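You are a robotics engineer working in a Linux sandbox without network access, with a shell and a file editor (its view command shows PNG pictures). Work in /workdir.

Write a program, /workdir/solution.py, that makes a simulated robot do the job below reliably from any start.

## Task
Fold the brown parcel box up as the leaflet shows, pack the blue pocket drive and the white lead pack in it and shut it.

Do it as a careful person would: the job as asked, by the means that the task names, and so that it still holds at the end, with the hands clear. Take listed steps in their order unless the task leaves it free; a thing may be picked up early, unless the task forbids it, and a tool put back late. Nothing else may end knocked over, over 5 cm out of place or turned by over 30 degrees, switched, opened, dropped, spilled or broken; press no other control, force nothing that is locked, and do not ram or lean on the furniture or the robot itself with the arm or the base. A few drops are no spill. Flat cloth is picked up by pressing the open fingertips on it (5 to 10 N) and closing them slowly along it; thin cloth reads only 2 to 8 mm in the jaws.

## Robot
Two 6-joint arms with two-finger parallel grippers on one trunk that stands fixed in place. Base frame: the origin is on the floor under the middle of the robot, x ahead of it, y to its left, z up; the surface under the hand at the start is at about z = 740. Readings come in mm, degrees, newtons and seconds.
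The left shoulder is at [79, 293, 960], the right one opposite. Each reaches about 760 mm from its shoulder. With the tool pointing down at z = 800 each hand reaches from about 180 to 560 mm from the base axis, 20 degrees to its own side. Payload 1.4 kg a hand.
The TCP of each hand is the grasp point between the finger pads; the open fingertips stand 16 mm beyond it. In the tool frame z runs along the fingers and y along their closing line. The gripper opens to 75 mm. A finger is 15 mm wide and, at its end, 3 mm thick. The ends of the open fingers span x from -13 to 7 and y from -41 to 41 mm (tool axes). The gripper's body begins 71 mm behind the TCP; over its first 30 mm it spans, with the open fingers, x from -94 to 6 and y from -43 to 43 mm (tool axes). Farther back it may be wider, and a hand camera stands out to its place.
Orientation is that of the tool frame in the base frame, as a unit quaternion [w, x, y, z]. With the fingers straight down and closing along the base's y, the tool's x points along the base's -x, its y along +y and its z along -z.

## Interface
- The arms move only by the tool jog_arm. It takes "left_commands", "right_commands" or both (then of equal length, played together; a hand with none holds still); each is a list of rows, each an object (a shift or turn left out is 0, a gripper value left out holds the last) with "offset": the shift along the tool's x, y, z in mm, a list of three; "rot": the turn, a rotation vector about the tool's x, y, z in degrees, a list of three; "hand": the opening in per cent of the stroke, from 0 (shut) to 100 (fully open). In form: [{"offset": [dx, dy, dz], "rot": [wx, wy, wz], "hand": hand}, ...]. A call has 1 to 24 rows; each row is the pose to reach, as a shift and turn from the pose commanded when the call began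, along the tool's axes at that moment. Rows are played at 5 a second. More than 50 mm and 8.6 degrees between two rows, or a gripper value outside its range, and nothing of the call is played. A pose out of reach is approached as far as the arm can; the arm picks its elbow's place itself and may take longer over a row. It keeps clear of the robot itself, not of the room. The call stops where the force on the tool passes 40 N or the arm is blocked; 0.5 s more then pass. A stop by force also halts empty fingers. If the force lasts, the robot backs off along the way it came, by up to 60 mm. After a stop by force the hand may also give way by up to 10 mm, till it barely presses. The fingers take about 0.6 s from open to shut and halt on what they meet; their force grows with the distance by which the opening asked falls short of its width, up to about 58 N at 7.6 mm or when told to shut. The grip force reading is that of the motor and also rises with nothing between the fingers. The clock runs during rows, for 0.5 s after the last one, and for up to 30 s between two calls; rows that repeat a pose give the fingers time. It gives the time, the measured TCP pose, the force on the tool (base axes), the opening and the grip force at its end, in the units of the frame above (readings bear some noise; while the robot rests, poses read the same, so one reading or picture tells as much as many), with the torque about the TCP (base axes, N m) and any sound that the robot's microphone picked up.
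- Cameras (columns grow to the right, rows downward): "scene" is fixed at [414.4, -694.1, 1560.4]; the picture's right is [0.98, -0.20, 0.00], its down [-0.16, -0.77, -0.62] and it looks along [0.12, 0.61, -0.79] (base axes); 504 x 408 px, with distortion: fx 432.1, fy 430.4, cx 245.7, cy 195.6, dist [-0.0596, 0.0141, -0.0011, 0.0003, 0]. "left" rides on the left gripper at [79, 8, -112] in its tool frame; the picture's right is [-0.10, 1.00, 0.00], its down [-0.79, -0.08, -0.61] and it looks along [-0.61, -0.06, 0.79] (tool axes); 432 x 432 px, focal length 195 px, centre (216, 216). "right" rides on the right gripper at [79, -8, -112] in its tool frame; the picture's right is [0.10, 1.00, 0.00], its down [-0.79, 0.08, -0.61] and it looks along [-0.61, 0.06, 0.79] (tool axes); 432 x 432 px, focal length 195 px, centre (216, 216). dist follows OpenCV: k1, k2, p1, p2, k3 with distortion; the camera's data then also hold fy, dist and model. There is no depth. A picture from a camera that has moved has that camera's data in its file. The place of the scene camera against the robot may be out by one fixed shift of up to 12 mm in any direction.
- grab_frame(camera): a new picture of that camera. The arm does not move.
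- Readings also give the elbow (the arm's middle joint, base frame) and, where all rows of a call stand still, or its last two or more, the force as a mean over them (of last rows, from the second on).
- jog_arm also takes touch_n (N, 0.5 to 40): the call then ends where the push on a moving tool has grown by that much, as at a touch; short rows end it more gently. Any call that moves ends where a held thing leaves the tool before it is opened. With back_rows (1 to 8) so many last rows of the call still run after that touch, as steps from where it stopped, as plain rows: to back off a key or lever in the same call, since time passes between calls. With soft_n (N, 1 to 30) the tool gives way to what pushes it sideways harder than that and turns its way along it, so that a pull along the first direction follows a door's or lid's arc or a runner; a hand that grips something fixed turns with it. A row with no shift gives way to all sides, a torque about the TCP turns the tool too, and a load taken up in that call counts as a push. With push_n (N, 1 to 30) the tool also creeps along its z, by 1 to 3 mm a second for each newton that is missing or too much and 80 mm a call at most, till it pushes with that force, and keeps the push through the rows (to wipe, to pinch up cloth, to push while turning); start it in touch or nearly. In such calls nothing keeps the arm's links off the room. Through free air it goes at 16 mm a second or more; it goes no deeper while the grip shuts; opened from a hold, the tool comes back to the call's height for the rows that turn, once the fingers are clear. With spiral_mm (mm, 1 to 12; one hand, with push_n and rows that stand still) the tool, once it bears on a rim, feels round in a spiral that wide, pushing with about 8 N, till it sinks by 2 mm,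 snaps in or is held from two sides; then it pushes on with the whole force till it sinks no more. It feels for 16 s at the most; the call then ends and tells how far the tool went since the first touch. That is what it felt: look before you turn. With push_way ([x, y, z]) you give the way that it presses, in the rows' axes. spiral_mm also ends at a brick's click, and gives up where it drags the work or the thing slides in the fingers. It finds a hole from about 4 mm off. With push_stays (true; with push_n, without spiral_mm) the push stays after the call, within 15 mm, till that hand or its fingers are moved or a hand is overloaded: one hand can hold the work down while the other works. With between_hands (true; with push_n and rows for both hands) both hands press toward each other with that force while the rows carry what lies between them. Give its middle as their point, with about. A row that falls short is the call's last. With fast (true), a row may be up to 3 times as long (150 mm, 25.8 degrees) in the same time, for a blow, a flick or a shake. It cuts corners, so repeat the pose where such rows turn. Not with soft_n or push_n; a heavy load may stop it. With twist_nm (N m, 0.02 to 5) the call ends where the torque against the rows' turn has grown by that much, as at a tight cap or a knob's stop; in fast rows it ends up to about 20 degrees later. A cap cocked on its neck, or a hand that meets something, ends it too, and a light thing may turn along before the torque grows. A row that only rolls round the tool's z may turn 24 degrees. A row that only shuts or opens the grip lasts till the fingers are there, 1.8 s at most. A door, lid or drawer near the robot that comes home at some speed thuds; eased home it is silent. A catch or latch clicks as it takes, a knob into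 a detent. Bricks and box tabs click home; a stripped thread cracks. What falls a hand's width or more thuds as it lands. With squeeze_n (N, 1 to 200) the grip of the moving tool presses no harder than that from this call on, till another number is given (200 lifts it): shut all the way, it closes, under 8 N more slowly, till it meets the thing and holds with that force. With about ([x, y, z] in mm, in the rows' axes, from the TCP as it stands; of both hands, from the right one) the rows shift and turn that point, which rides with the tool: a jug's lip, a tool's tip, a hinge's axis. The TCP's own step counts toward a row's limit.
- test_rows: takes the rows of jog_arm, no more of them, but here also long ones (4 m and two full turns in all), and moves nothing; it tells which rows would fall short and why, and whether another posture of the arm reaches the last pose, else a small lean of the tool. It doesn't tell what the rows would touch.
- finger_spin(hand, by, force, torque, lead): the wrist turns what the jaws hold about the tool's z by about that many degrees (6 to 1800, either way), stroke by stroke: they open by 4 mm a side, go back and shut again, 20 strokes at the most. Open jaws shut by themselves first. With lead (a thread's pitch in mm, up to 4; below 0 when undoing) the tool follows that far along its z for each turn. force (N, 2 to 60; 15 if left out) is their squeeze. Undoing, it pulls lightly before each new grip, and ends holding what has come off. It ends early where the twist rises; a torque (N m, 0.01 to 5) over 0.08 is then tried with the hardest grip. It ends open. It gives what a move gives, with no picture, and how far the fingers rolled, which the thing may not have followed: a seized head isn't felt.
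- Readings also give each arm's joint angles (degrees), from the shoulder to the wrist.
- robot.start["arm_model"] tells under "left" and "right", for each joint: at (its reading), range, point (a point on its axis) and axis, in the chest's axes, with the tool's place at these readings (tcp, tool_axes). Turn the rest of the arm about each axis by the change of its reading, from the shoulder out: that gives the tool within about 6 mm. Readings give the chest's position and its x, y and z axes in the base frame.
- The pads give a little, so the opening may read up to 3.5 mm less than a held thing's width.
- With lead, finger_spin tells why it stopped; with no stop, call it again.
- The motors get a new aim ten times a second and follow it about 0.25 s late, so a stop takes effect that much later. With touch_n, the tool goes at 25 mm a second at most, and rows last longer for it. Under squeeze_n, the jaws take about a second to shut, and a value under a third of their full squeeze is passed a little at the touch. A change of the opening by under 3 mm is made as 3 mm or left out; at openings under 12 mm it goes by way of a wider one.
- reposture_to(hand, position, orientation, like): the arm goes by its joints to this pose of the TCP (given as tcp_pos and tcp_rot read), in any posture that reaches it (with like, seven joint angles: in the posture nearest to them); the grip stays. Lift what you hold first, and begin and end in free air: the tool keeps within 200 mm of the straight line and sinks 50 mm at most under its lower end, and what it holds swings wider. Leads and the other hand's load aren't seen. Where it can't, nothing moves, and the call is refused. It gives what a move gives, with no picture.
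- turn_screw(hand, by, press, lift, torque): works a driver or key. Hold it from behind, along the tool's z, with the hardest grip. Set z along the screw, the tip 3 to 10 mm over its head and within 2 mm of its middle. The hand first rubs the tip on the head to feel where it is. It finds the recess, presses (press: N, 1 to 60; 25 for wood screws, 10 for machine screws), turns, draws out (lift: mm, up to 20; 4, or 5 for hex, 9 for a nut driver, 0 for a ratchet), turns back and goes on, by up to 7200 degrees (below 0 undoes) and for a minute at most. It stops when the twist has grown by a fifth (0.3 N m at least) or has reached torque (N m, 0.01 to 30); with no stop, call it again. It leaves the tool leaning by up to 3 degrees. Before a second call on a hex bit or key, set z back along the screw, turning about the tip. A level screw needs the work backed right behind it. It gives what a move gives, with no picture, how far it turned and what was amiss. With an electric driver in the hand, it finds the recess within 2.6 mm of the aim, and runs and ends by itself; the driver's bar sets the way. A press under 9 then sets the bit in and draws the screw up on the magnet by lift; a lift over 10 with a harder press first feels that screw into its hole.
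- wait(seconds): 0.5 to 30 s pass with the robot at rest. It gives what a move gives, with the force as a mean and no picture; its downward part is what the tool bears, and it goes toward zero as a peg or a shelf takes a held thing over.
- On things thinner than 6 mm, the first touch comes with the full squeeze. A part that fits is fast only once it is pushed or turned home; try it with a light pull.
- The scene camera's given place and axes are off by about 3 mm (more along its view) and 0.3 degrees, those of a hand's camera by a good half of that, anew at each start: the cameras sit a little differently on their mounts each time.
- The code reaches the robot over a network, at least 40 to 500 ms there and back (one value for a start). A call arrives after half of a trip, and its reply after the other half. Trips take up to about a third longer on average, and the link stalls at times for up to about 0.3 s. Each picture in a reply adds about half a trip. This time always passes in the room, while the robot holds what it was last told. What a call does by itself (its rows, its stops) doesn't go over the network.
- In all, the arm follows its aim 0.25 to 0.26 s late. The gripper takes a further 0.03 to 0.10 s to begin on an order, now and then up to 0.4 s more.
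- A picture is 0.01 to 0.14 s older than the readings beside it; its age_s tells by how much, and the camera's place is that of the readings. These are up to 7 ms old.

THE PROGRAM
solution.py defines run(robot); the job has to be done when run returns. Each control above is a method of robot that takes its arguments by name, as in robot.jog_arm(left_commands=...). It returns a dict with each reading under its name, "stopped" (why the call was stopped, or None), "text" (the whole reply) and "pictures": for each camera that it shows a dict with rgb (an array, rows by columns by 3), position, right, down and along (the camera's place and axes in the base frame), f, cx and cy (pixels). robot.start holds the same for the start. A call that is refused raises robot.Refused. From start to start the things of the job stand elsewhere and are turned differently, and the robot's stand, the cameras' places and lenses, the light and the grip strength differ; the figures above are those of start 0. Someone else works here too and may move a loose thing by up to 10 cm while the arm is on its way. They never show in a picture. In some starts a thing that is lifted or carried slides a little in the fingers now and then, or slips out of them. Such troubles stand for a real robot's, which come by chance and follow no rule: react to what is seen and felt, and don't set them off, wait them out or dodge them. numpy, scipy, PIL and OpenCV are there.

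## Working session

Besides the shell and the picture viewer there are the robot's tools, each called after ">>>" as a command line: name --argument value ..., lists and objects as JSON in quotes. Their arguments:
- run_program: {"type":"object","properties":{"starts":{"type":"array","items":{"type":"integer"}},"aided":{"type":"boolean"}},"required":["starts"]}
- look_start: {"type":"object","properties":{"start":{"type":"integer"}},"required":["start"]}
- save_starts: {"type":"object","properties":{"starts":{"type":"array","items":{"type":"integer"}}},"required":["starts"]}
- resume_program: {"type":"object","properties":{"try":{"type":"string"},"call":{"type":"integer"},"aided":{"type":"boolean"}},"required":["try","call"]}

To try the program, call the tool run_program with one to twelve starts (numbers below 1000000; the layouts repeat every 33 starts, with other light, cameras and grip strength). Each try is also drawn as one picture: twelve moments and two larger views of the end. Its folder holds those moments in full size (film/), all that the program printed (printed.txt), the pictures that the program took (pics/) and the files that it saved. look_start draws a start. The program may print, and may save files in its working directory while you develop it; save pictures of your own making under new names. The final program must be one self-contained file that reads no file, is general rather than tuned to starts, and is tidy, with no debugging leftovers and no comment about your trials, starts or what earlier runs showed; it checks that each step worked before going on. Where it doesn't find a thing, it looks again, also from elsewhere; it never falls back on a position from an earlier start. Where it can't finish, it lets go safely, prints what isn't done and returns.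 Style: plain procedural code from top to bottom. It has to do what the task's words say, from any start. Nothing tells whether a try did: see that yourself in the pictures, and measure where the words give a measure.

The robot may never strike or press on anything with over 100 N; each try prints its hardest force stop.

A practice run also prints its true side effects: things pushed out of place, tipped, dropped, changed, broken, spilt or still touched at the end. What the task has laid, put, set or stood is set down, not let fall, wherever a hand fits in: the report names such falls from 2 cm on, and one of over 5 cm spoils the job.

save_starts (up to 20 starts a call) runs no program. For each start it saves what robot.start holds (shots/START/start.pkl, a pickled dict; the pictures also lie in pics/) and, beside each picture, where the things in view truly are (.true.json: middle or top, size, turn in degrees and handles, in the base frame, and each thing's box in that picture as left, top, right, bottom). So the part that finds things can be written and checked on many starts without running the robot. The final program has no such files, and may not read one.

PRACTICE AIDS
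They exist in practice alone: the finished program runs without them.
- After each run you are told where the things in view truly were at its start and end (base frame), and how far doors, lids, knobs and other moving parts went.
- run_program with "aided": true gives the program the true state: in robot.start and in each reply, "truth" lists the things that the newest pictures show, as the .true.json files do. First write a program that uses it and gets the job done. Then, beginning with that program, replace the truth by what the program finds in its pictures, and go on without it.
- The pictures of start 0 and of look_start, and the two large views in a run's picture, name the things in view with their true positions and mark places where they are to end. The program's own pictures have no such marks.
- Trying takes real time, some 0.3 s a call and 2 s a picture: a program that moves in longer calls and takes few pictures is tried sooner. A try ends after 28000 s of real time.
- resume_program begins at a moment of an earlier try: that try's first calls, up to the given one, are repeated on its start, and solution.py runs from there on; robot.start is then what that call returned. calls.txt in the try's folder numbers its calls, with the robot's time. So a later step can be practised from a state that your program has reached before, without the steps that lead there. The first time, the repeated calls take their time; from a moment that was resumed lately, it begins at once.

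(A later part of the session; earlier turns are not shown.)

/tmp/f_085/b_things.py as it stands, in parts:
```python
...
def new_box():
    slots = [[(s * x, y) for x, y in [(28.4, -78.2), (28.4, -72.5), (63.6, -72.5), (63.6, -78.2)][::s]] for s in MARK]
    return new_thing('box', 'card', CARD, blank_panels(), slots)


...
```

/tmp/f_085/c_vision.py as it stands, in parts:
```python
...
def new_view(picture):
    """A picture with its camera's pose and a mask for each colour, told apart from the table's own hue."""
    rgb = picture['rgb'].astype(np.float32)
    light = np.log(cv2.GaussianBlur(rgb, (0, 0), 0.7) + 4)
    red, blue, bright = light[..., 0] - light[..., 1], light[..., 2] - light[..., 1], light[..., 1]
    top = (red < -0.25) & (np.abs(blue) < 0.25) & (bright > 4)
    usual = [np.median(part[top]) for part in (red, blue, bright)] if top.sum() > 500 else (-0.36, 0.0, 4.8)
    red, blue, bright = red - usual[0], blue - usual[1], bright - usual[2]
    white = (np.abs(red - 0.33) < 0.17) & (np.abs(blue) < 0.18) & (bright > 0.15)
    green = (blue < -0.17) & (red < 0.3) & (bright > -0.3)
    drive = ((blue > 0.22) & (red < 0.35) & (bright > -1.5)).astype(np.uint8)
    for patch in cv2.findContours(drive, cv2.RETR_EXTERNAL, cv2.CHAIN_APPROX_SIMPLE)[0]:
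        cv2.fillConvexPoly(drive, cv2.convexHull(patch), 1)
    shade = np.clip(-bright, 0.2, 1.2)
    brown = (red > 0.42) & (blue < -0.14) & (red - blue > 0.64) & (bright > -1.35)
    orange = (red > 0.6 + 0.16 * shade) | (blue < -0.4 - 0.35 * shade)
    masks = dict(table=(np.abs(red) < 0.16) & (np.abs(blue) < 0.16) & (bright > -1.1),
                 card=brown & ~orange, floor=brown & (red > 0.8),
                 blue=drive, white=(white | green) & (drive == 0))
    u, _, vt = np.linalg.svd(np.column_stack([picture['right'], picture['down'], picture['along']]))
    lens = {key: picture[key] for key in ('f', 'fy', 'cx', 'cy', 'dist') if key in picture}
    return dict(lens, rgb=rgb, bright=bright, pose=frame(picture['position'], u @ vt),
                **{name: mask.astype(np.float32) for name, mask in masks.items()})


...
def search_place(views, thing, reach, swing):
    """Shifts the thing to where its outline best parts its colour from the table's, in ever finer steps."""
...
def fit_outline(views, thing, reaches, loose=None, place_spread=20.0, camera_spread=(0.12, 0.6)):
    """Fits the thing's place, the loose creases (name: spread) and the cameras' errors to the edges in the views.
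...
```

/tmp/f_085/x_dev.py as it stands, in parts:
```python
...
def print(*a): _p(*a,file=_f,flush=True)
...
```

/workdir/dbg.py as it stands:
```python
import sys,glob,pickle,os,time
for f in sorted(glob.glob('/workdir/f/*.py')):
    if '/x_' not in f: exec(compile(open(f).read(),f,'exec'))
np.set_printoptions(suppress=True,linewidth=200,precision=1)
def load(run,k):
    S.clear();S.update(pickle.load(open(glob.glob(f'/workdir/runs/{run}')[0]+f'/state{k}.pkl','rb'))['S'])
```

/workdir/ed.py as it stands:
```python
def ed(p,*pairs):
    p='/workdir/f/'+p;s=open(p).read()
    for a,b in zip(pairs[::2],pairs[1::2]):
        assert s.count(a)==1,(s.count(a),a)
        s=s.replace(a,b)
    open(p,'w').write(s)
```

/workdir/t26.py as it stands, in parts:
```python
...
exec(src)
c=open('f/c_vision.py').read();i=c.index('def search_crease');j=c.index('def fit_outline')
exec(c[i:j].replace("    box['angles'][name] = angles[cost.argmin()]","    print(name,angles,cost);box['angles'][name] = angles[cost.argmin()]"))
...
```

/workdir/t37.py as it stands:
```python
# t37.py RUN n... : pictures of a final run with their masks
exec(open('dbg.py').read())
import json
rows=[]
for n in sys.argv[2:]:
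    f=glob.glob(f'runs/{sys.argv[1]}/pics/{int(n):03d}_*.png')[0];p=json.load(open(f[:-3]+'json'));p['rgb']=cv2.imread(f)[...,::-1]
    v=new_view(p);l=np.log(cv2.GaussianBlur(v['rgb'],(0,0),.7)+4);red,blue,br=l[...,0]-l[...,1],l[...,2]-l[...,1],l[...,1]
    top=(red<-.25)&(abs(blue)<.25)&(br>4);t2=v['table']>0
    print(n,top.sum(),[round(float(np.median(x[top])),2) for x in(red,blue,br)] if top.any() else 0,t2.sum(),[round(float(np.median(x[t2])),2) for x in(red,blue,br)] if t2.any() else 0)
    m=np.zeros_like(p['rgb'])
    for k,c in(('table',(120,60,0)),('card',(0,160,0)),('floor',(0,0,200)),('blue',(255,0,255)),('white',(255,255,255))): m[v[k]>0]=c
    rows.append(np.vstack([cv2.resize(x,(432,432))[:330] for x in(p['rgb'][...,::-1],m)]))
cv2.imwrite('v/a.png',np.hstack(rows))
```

```bash
cd /workdir && python3 - <<'E'
from ed import ed
ed('c_vision.py',
"""    top = (red < -0.25) & (np.abs(blue) < 0.25) & (bright > 4)
    usual = [np.median(part[top]) for part in (red, blue, bright)] if top.sum() > 500 else (-0.36, 0.0, 4.8)
""","""    teal = np.where((np.abs(blue) < 0.33) & (bright > 4), red, 9)
    top = teal < min(np.percentile(teal, 1.5) + 0.16, 0)
    usual = [np.median(part[top]) for part in (red, blue, bright)] if top.mean() > 0.015 else (-0.36, 0.0, 4.8)
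""")
import cv2,glob,numpy as np
ims=[]
for n,box in((339,(90,40,360,250)),(341,(90,90,360,300)),(358,(110,110,330,280)),(360,(110,120,330,290)),(375,(110,110,330,280)),(377,(110,120,330,290)),(411,(110,110,330,280)),(413,(110,120,330,290)),(425,(110,80,330,250))):
    im=cv2.imread(glob.glob(f'runs/085_start140/pics/{n}_*.png')[0])[box[1]:box[3],box[0]:box[2]];im=cv2.resize(im,(600,464),interpolation=cv2.INTER_CUBIC);im=((im/255.)**.7*255).astype(np.uint8);cv2.putText(im,str(n),(4,20),0,.7,(0,255,255),2);ims.append(im)
cv2.imwrite('v/b.png',np.vstack([np.hstack(ims[i:i+3]) for i in(0,3,6)]))
E
python3 t37.py 085_start134 913 922 925 902
```

```text
913 50 [-0.26, -0.12, 4.57] 64123 [-0.18, -0.11, 4.9]
922 59 [-0.26, 0.21, 4.43] 53751 [-0.18, -0.11, 4.86]
925 0 0 46759 [-0.17, -0.12, 4.86]
902 0 0 43150 [-0.17, -0.12, 4.83]
```

View /workdir/v/b.png

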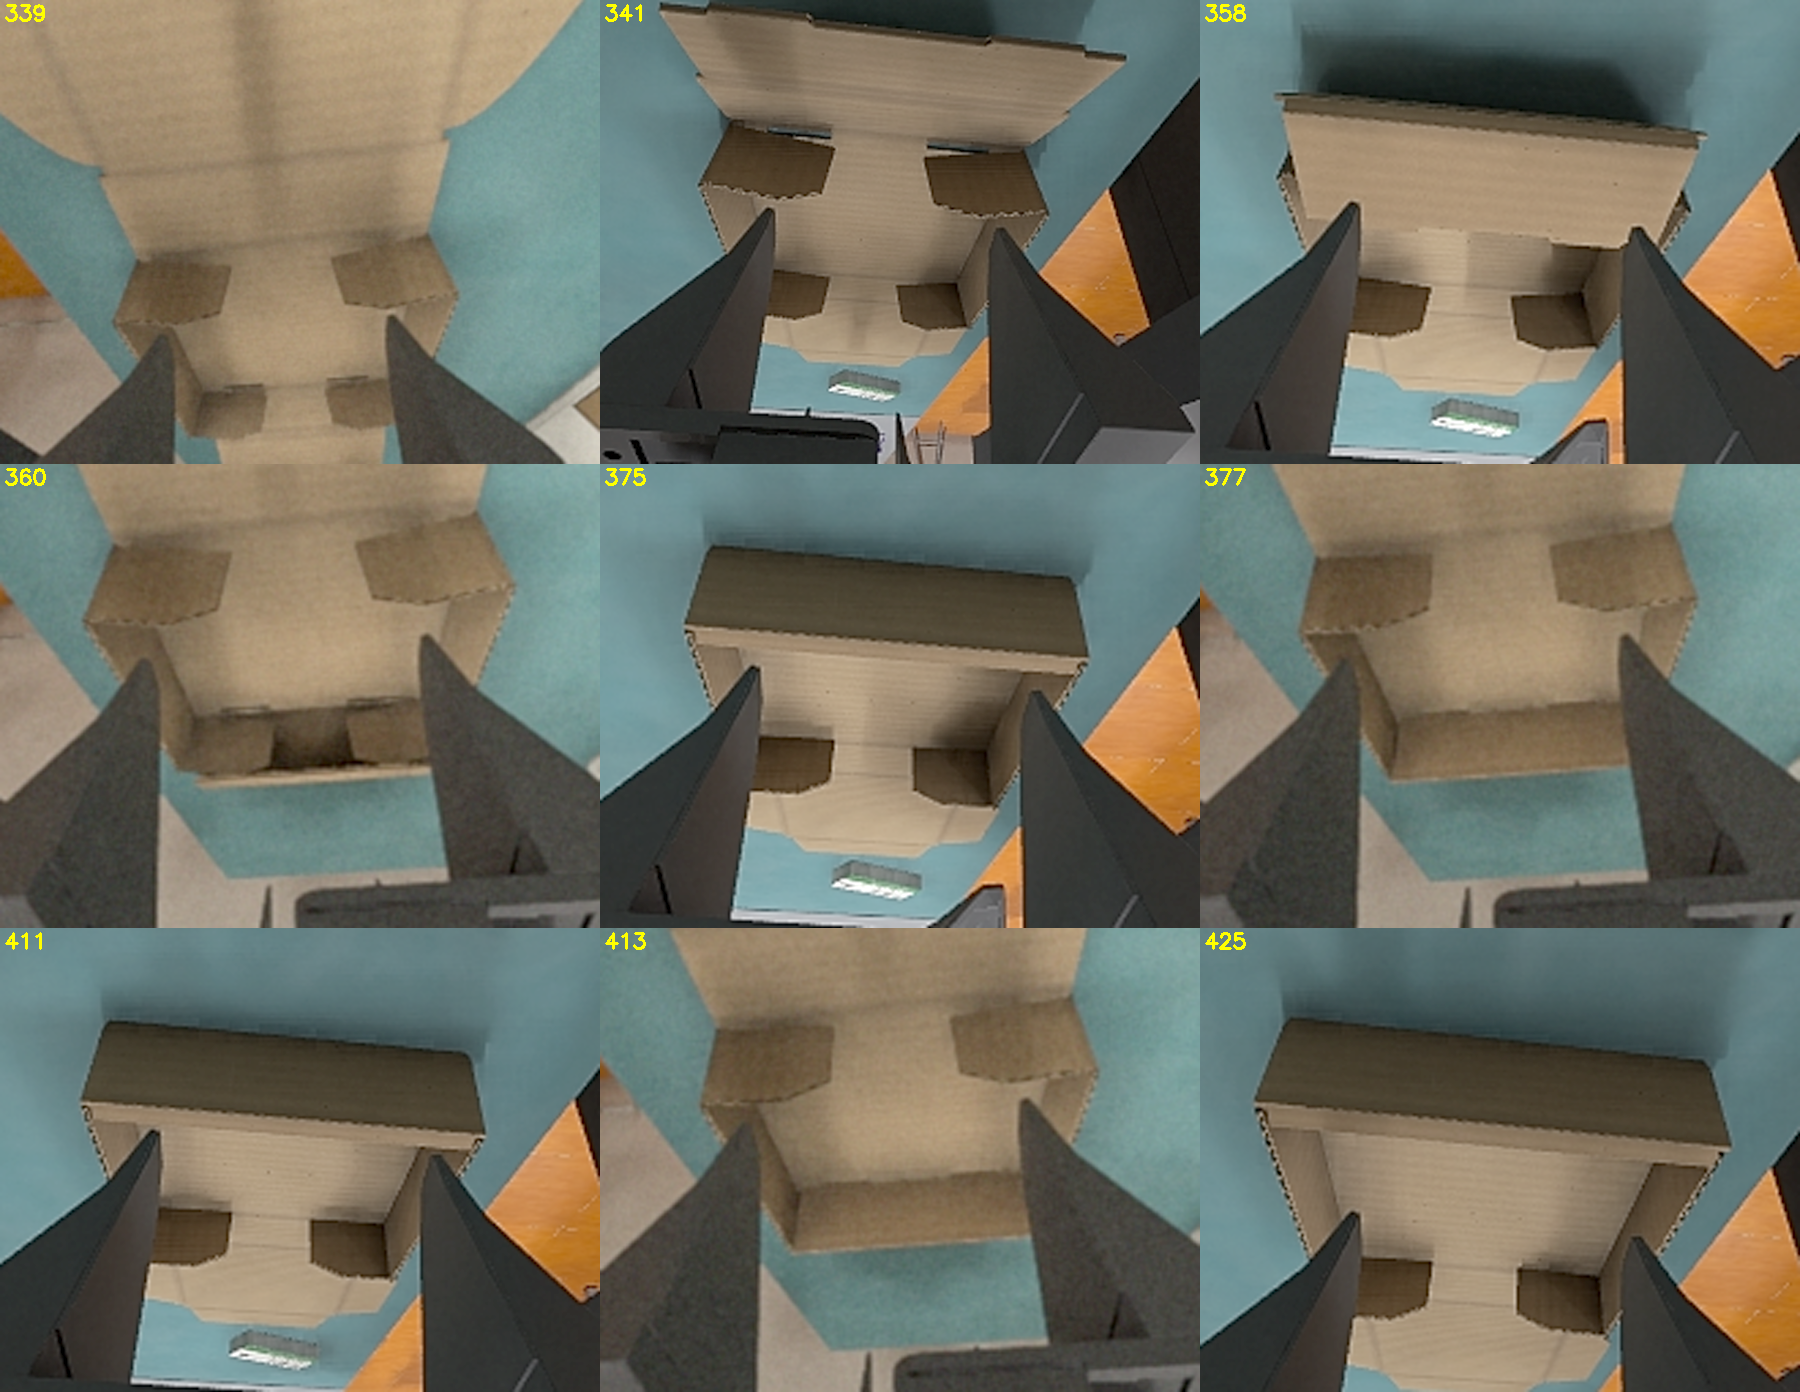

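View /workdir/v/a.png

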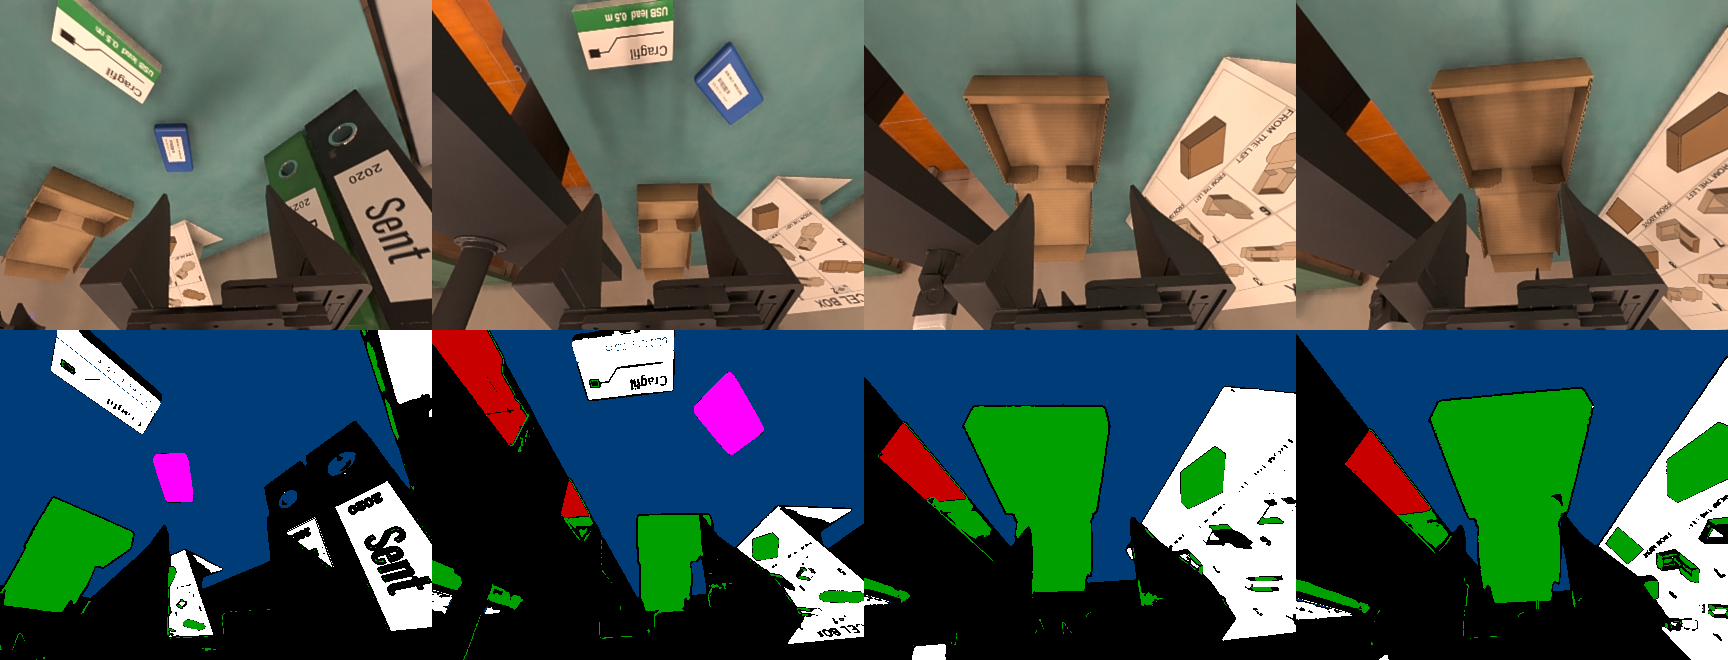

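```bash
cd /workdir && cat > t39.py <<'E'
import glob,pickle,sys,numpy as np
rows=[]
for d in sorted(sum((glob.glob(f'runs/{p}*') for p in sys.argv[1:]),[])):
    try: C=pickle.load(open(d+'/calls.pkl','rb'))
    except: continue
    L=[i for i,c in enumerate(C) if c['who'][0].startswith('lock:')]
    T=[i for i in L if len(C[i]['tips'])==2]
    if not T: continue
    A=C[L[0]-1]['A'];i=T[0];k=sum(o.count('click') for o in C[i]['odd']);b=C[i-1]['A'];g=[c for c in C[L[0]:i] if c['who'][0].startswith('lock:') and list(c['tips'])[0]==list(C[L[0]]['tips'])[0]][-1];t=list(g['tips'].values())[0]
    rows.append((A['side+']+A['side-'],f"{d[5:].replace('start','')} s {A['side+']:.1f} {A['side-']:.1f} e {A['front ear+']:.0f} {A['front ear-']:.0f} | s {b['side+']:.1f} {b['side-']:.1f} top {b['top']:.0f}->{C[i]['A']['top']:.0f} gap {t[2]:.1f} grip {t[3]:.0f} {'*'*k}"))
for r in sorted(rows): print(r[1])
E
python3 t39.py 075 076 077 079 080
cat > t40.py <<'E'
exec(open('dbg.py').read())
import json
def view(n):
    f=glob.glob(f'runs/085_start140/pics/{int(n):03d}_*.png')[0];p=json.load(open(f[:-3]+'json'));p['rgb']=cv2.imread(f)[...,::-1];return new_view(p)
for ns in((317,),(319,),(339,),(342,)):
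  vs=[view(n) for n in ns];b=new_box();b['flip']=-1;b['place']=np.array([388,-96,0.]);b['angles'].update({'side+':81,'side-':81,'front ear+':90,'front ear-':90,'back ear+':90,'back ear-':90,'front':0 if ns[0]<330 else 30})
  search_place(vs,b,60,15)
  for _ in range(2): m=fit_outline(vs,b,(12,8,5,3,3),{k:6. for k in b['angles'] if k[:4] in('side','fron') or 'ear' in k},20,(3,10))[0]
  print(ns,m,b['place'],{k:round(v,1) for k,v in b['angles'].items() if v})
E
python3 t40.py
```

```text
080_107 s 80.3 78.1 e 92 100 | s 88.2 88.2 top 68->83 gap 8.8 grip 21 **
080_53 s 81.9 77.8 e 91 94 | s 88.3 88.3 top 70->80 gap 8.6 grip 34 **
080_60 s 82.5 77.6 e 92 93 | s 87.9 87.9 top 60->67 gap 8.5 grip 24 
080_61 s 81.8 78.3 e 92 90 | s 88.2 88.2 top 68->80 gap 8.8 grip 19 **
080_22 s 82.3 77.9 e 93 93 | s 88.3 88.3 top 70->94 gap 9.0 grip 15 **
079_115 s 79.0 82.7 e 89 91 | s 88.3 88.3 top 70->90 gap 9.0 grip 9 **
080_102 s 80.5 81.2 e 92 92 | s 88.5 88.5 top 73->93 gap 8.8 grip 22 **
079_41 s 80.9 81.1 e 92 93 | s 88.3 88.3 top 69->79 gap 9.1 grip 9 
077_41 s 81.3 80.8 e 94 92 | s 88.3 88.3 top 69->78 gap 9.0 grip 16 
080_36 s 80.4 81.7 e 93 93 | s 88.3 88.3 top 69->83 gap 9.0 grip 15 **
079_36 s 80.3 81.9 e 93 93 | s 88.4 88.4 top 72->89 gap 8.6 grip 26 **
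079_107 s 80.7 81.7 e 93 93 | s 88.4 88.4 top 72->81 gap 8.8 grip 20 **
075_50 s 81.3 81.2 e 92 94 | s 88.4 88.4 top 72->82 gap 9.0 grip 17 **
075_59 s 81.4 81.1 e 93 93 | s 88.3 88.3 top 69->70 gap 8.7 grip 36 
077_36 s 80.1 82.4 e 94 93 | s 88.4 88.6 top 71->84 gap 8.6 grip 25 **
079_102 s 81.2 81.3 e 91 92 | s 88.4 88.4 top 70->84 gap 8.8 grip 20 **
077_53 s 80.8 81.9 e 91 100 | s 88.3 88.3 top 70->77 gap 8.6 grip 35 
075_56 s 81.6 81.3 e 92 93 | s 88.4 88.4 top 72->82 gap 9.0 grip 19 **
080_115 s 80.3 82.6 e 91 92 | s 88.5 88.5 top 73->92 gap 9.0 grip 23 **
076_65 s 81.9 81.0 e 94 94 | s 88.3 88.3 top 69->81 gap 9.0 grip 13 **
079_45 s 82.0 81.1 e 92 93 | s 88.3 88.3 top 69->84 gap 9.0 grip 10 **
075_37 s 81.8 81.5 e 91 93 | s 88.3 88.3 top 69->81 gap 8.7 grip 19 **
075_47 s 81.2 82.1 e 93 93 | s 88.3 88.3 top 69->80 gap 9.0 grip 11 **
076_50 s 81.9 81.4 e 92 92 | s 88.3 88.3 top 70->75 gap 8.7 grip 34 
080_64 s 81.6 81.7 e 93 93 | s 88.5 88.5 top 74->84 gap 8.9 grip 22 **
075_55 s 81.1 82.3 e 90 92 | s 88.3 88.3 top 70->72 gap 8.6 grip 35 
076_46 s 81.9 81.5 e 93 100 | s 88.0 88.3 top 62->83 gap 9.0 grip 12 **
076_60 s 81.2 82.2 e 91 93 | s 88.3 88.4 top 69->83 gap 9.0 grip 14 **
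077_34 s 81.6 81.9 e 91 92 | s 88.4 88.4 top 72->88 gap 8.8 grip 19 **
077_64 s 82.6 80.9 e 92 92 | s 88.3 88.3 top 70->80 gap 8.6 grip 31 **
079_64 s 81.3 82.2 e 92 93 | s 91.8 91.8 top 87->90 gap 21.0 grip 51 
075_51 s 81.6 82.2 e 90 92 | s 88.4 88.4 top 72->74 gap 8.7 grip 25 
080_62 s 81.1 82.7 e 91 92 | s 88.4 88.4 top 72->82 gap 8.9 grip 22 **
077_40 s 81.8 82.1 e 94 93 | s 88.3 88.3 top 69->82 gap 9.0 grip 14 **
076_47 s 81.6 82.4 e 93 92 | s 88.3 88.3 top 70->80 gap 9.0 grip 9 **
077_55 s 81.8 82.2 e 97 92 | s 88.3 88.3 top 69->72 gap 8.6 grip 34 
077_45 s 83.1 81.0 e 94 94 | s 88.4 88.4 top 72->83 gap 9.0 grip 11 **
076_61 s 81.5 82.7 e 92 92 | s 88.3 88.3 top 69->92 gap 8.8 grip 15 **
080_124 s 81.8 82.4 e 90 92 | s 88.3 88.3 top 70->87 gap 9.0 grip 9 **
075_52 s 81.7 82.6 e 91 93 | s 88.3 88.3 top 69->82 gap 9.1 grip 10 **
075_54 s 81.5 82.9 e 91 92 | s 88.3 88.3 top 69->81 gap 9.0 grip 14 **
076_34 s 81.9 82.5 e 90 92 | s 88.3 88.3 top 70->83 gap 8.8 grip 19 **
079_54 s 82.4 82.0 e 90 93 | s 88.3 88.3 top 69->86 gap 9.0 grip 10 **
077_54 s 82.1 82.4 e 92 94 | s 88.4 88.4 top 72->82 gap 9.0 grip 13 **
079_131 s 82.3 82.3 e 91 93 | s 88.3 88.3 top 69->84 gap 9.0 grip 10 **
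079_119 s 82.7 81.9 e 92 93 | s 88.3 88.3 top 69->86 gap 8.8 grip 19 **
076_63 s 82.5 82.2 e 92 92 | s 88.8 88.8 top 71->83 gap 9.2 grip 8 **
076_62 s 82.5 82.5 e 91 92 | s 88.3 88.3 top 70->84 gap 8.9 grip 12 **
077_62 s 83.2 82.1 e 97 94 | s 88.5 88.5 top 73->91 gap 8.9 grip 17 **
079_34 s 83.5 81.8 e 92 92 | s 88.3 88.3 top 69->80 gap 8.8 grip 15 **
075_48 s 83.0 82.4 e 92 92 | s 88.3 88.3 top 69->82 gap 8.8 grip 19 **
075_57 s 82.9 82.7 e 93 92 | s 88.3 88.3 top 70->83 gap 9.1 grip 10 **
(317,) 0.9834437086092715 [ 383.3 -101.5    2.5] {'front': np.float64(-0.2), 'side+': np.float64(82.8), 'front ear+': np.float64(84.1), 'back ear+': np.float64(89.8), 'side-': np.float64(83.7), 'front ear-': np.float64(82.4), 'back ear-': np.float64(90.0)}
(319,) 0.9782608695652174 [392.4 -98.3   2.4] {'front': np.float64(1.3), 'side+': np.float64(81.3), 'front ear+': np.float64(87.8), 'back ear+': np.float64(86.8), 'side-': np.float64(83.0), 'front ear-': np.float64(88.1), 'back ear-': np.float64(84.4)}
(339,) 0.9666666666666667 [392.1 -98.3   2.4] {'front': np.float64(32.7), 'side+': np.float64(81.6), 'front ear+': np.float64(90.6), 'back ear+': np.float64(86.7), 'side-': np.float64(83.0), 'front ear-': np.float64(89.5), 'back ear-': np.float64(84.6)}
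(342,) 0.9623430962343096 [392.8 -98.4   2.3] {'front': np.float64(32.8), 'side+': np.float64(81.4), 'front ear+': np.float64(89.6), 'back ear+': np.float64(86.9), 'side-': np.float64(83.1), 'front ear-': np.float64(89.6), 'back ear-': np.float64(84.9)}
```

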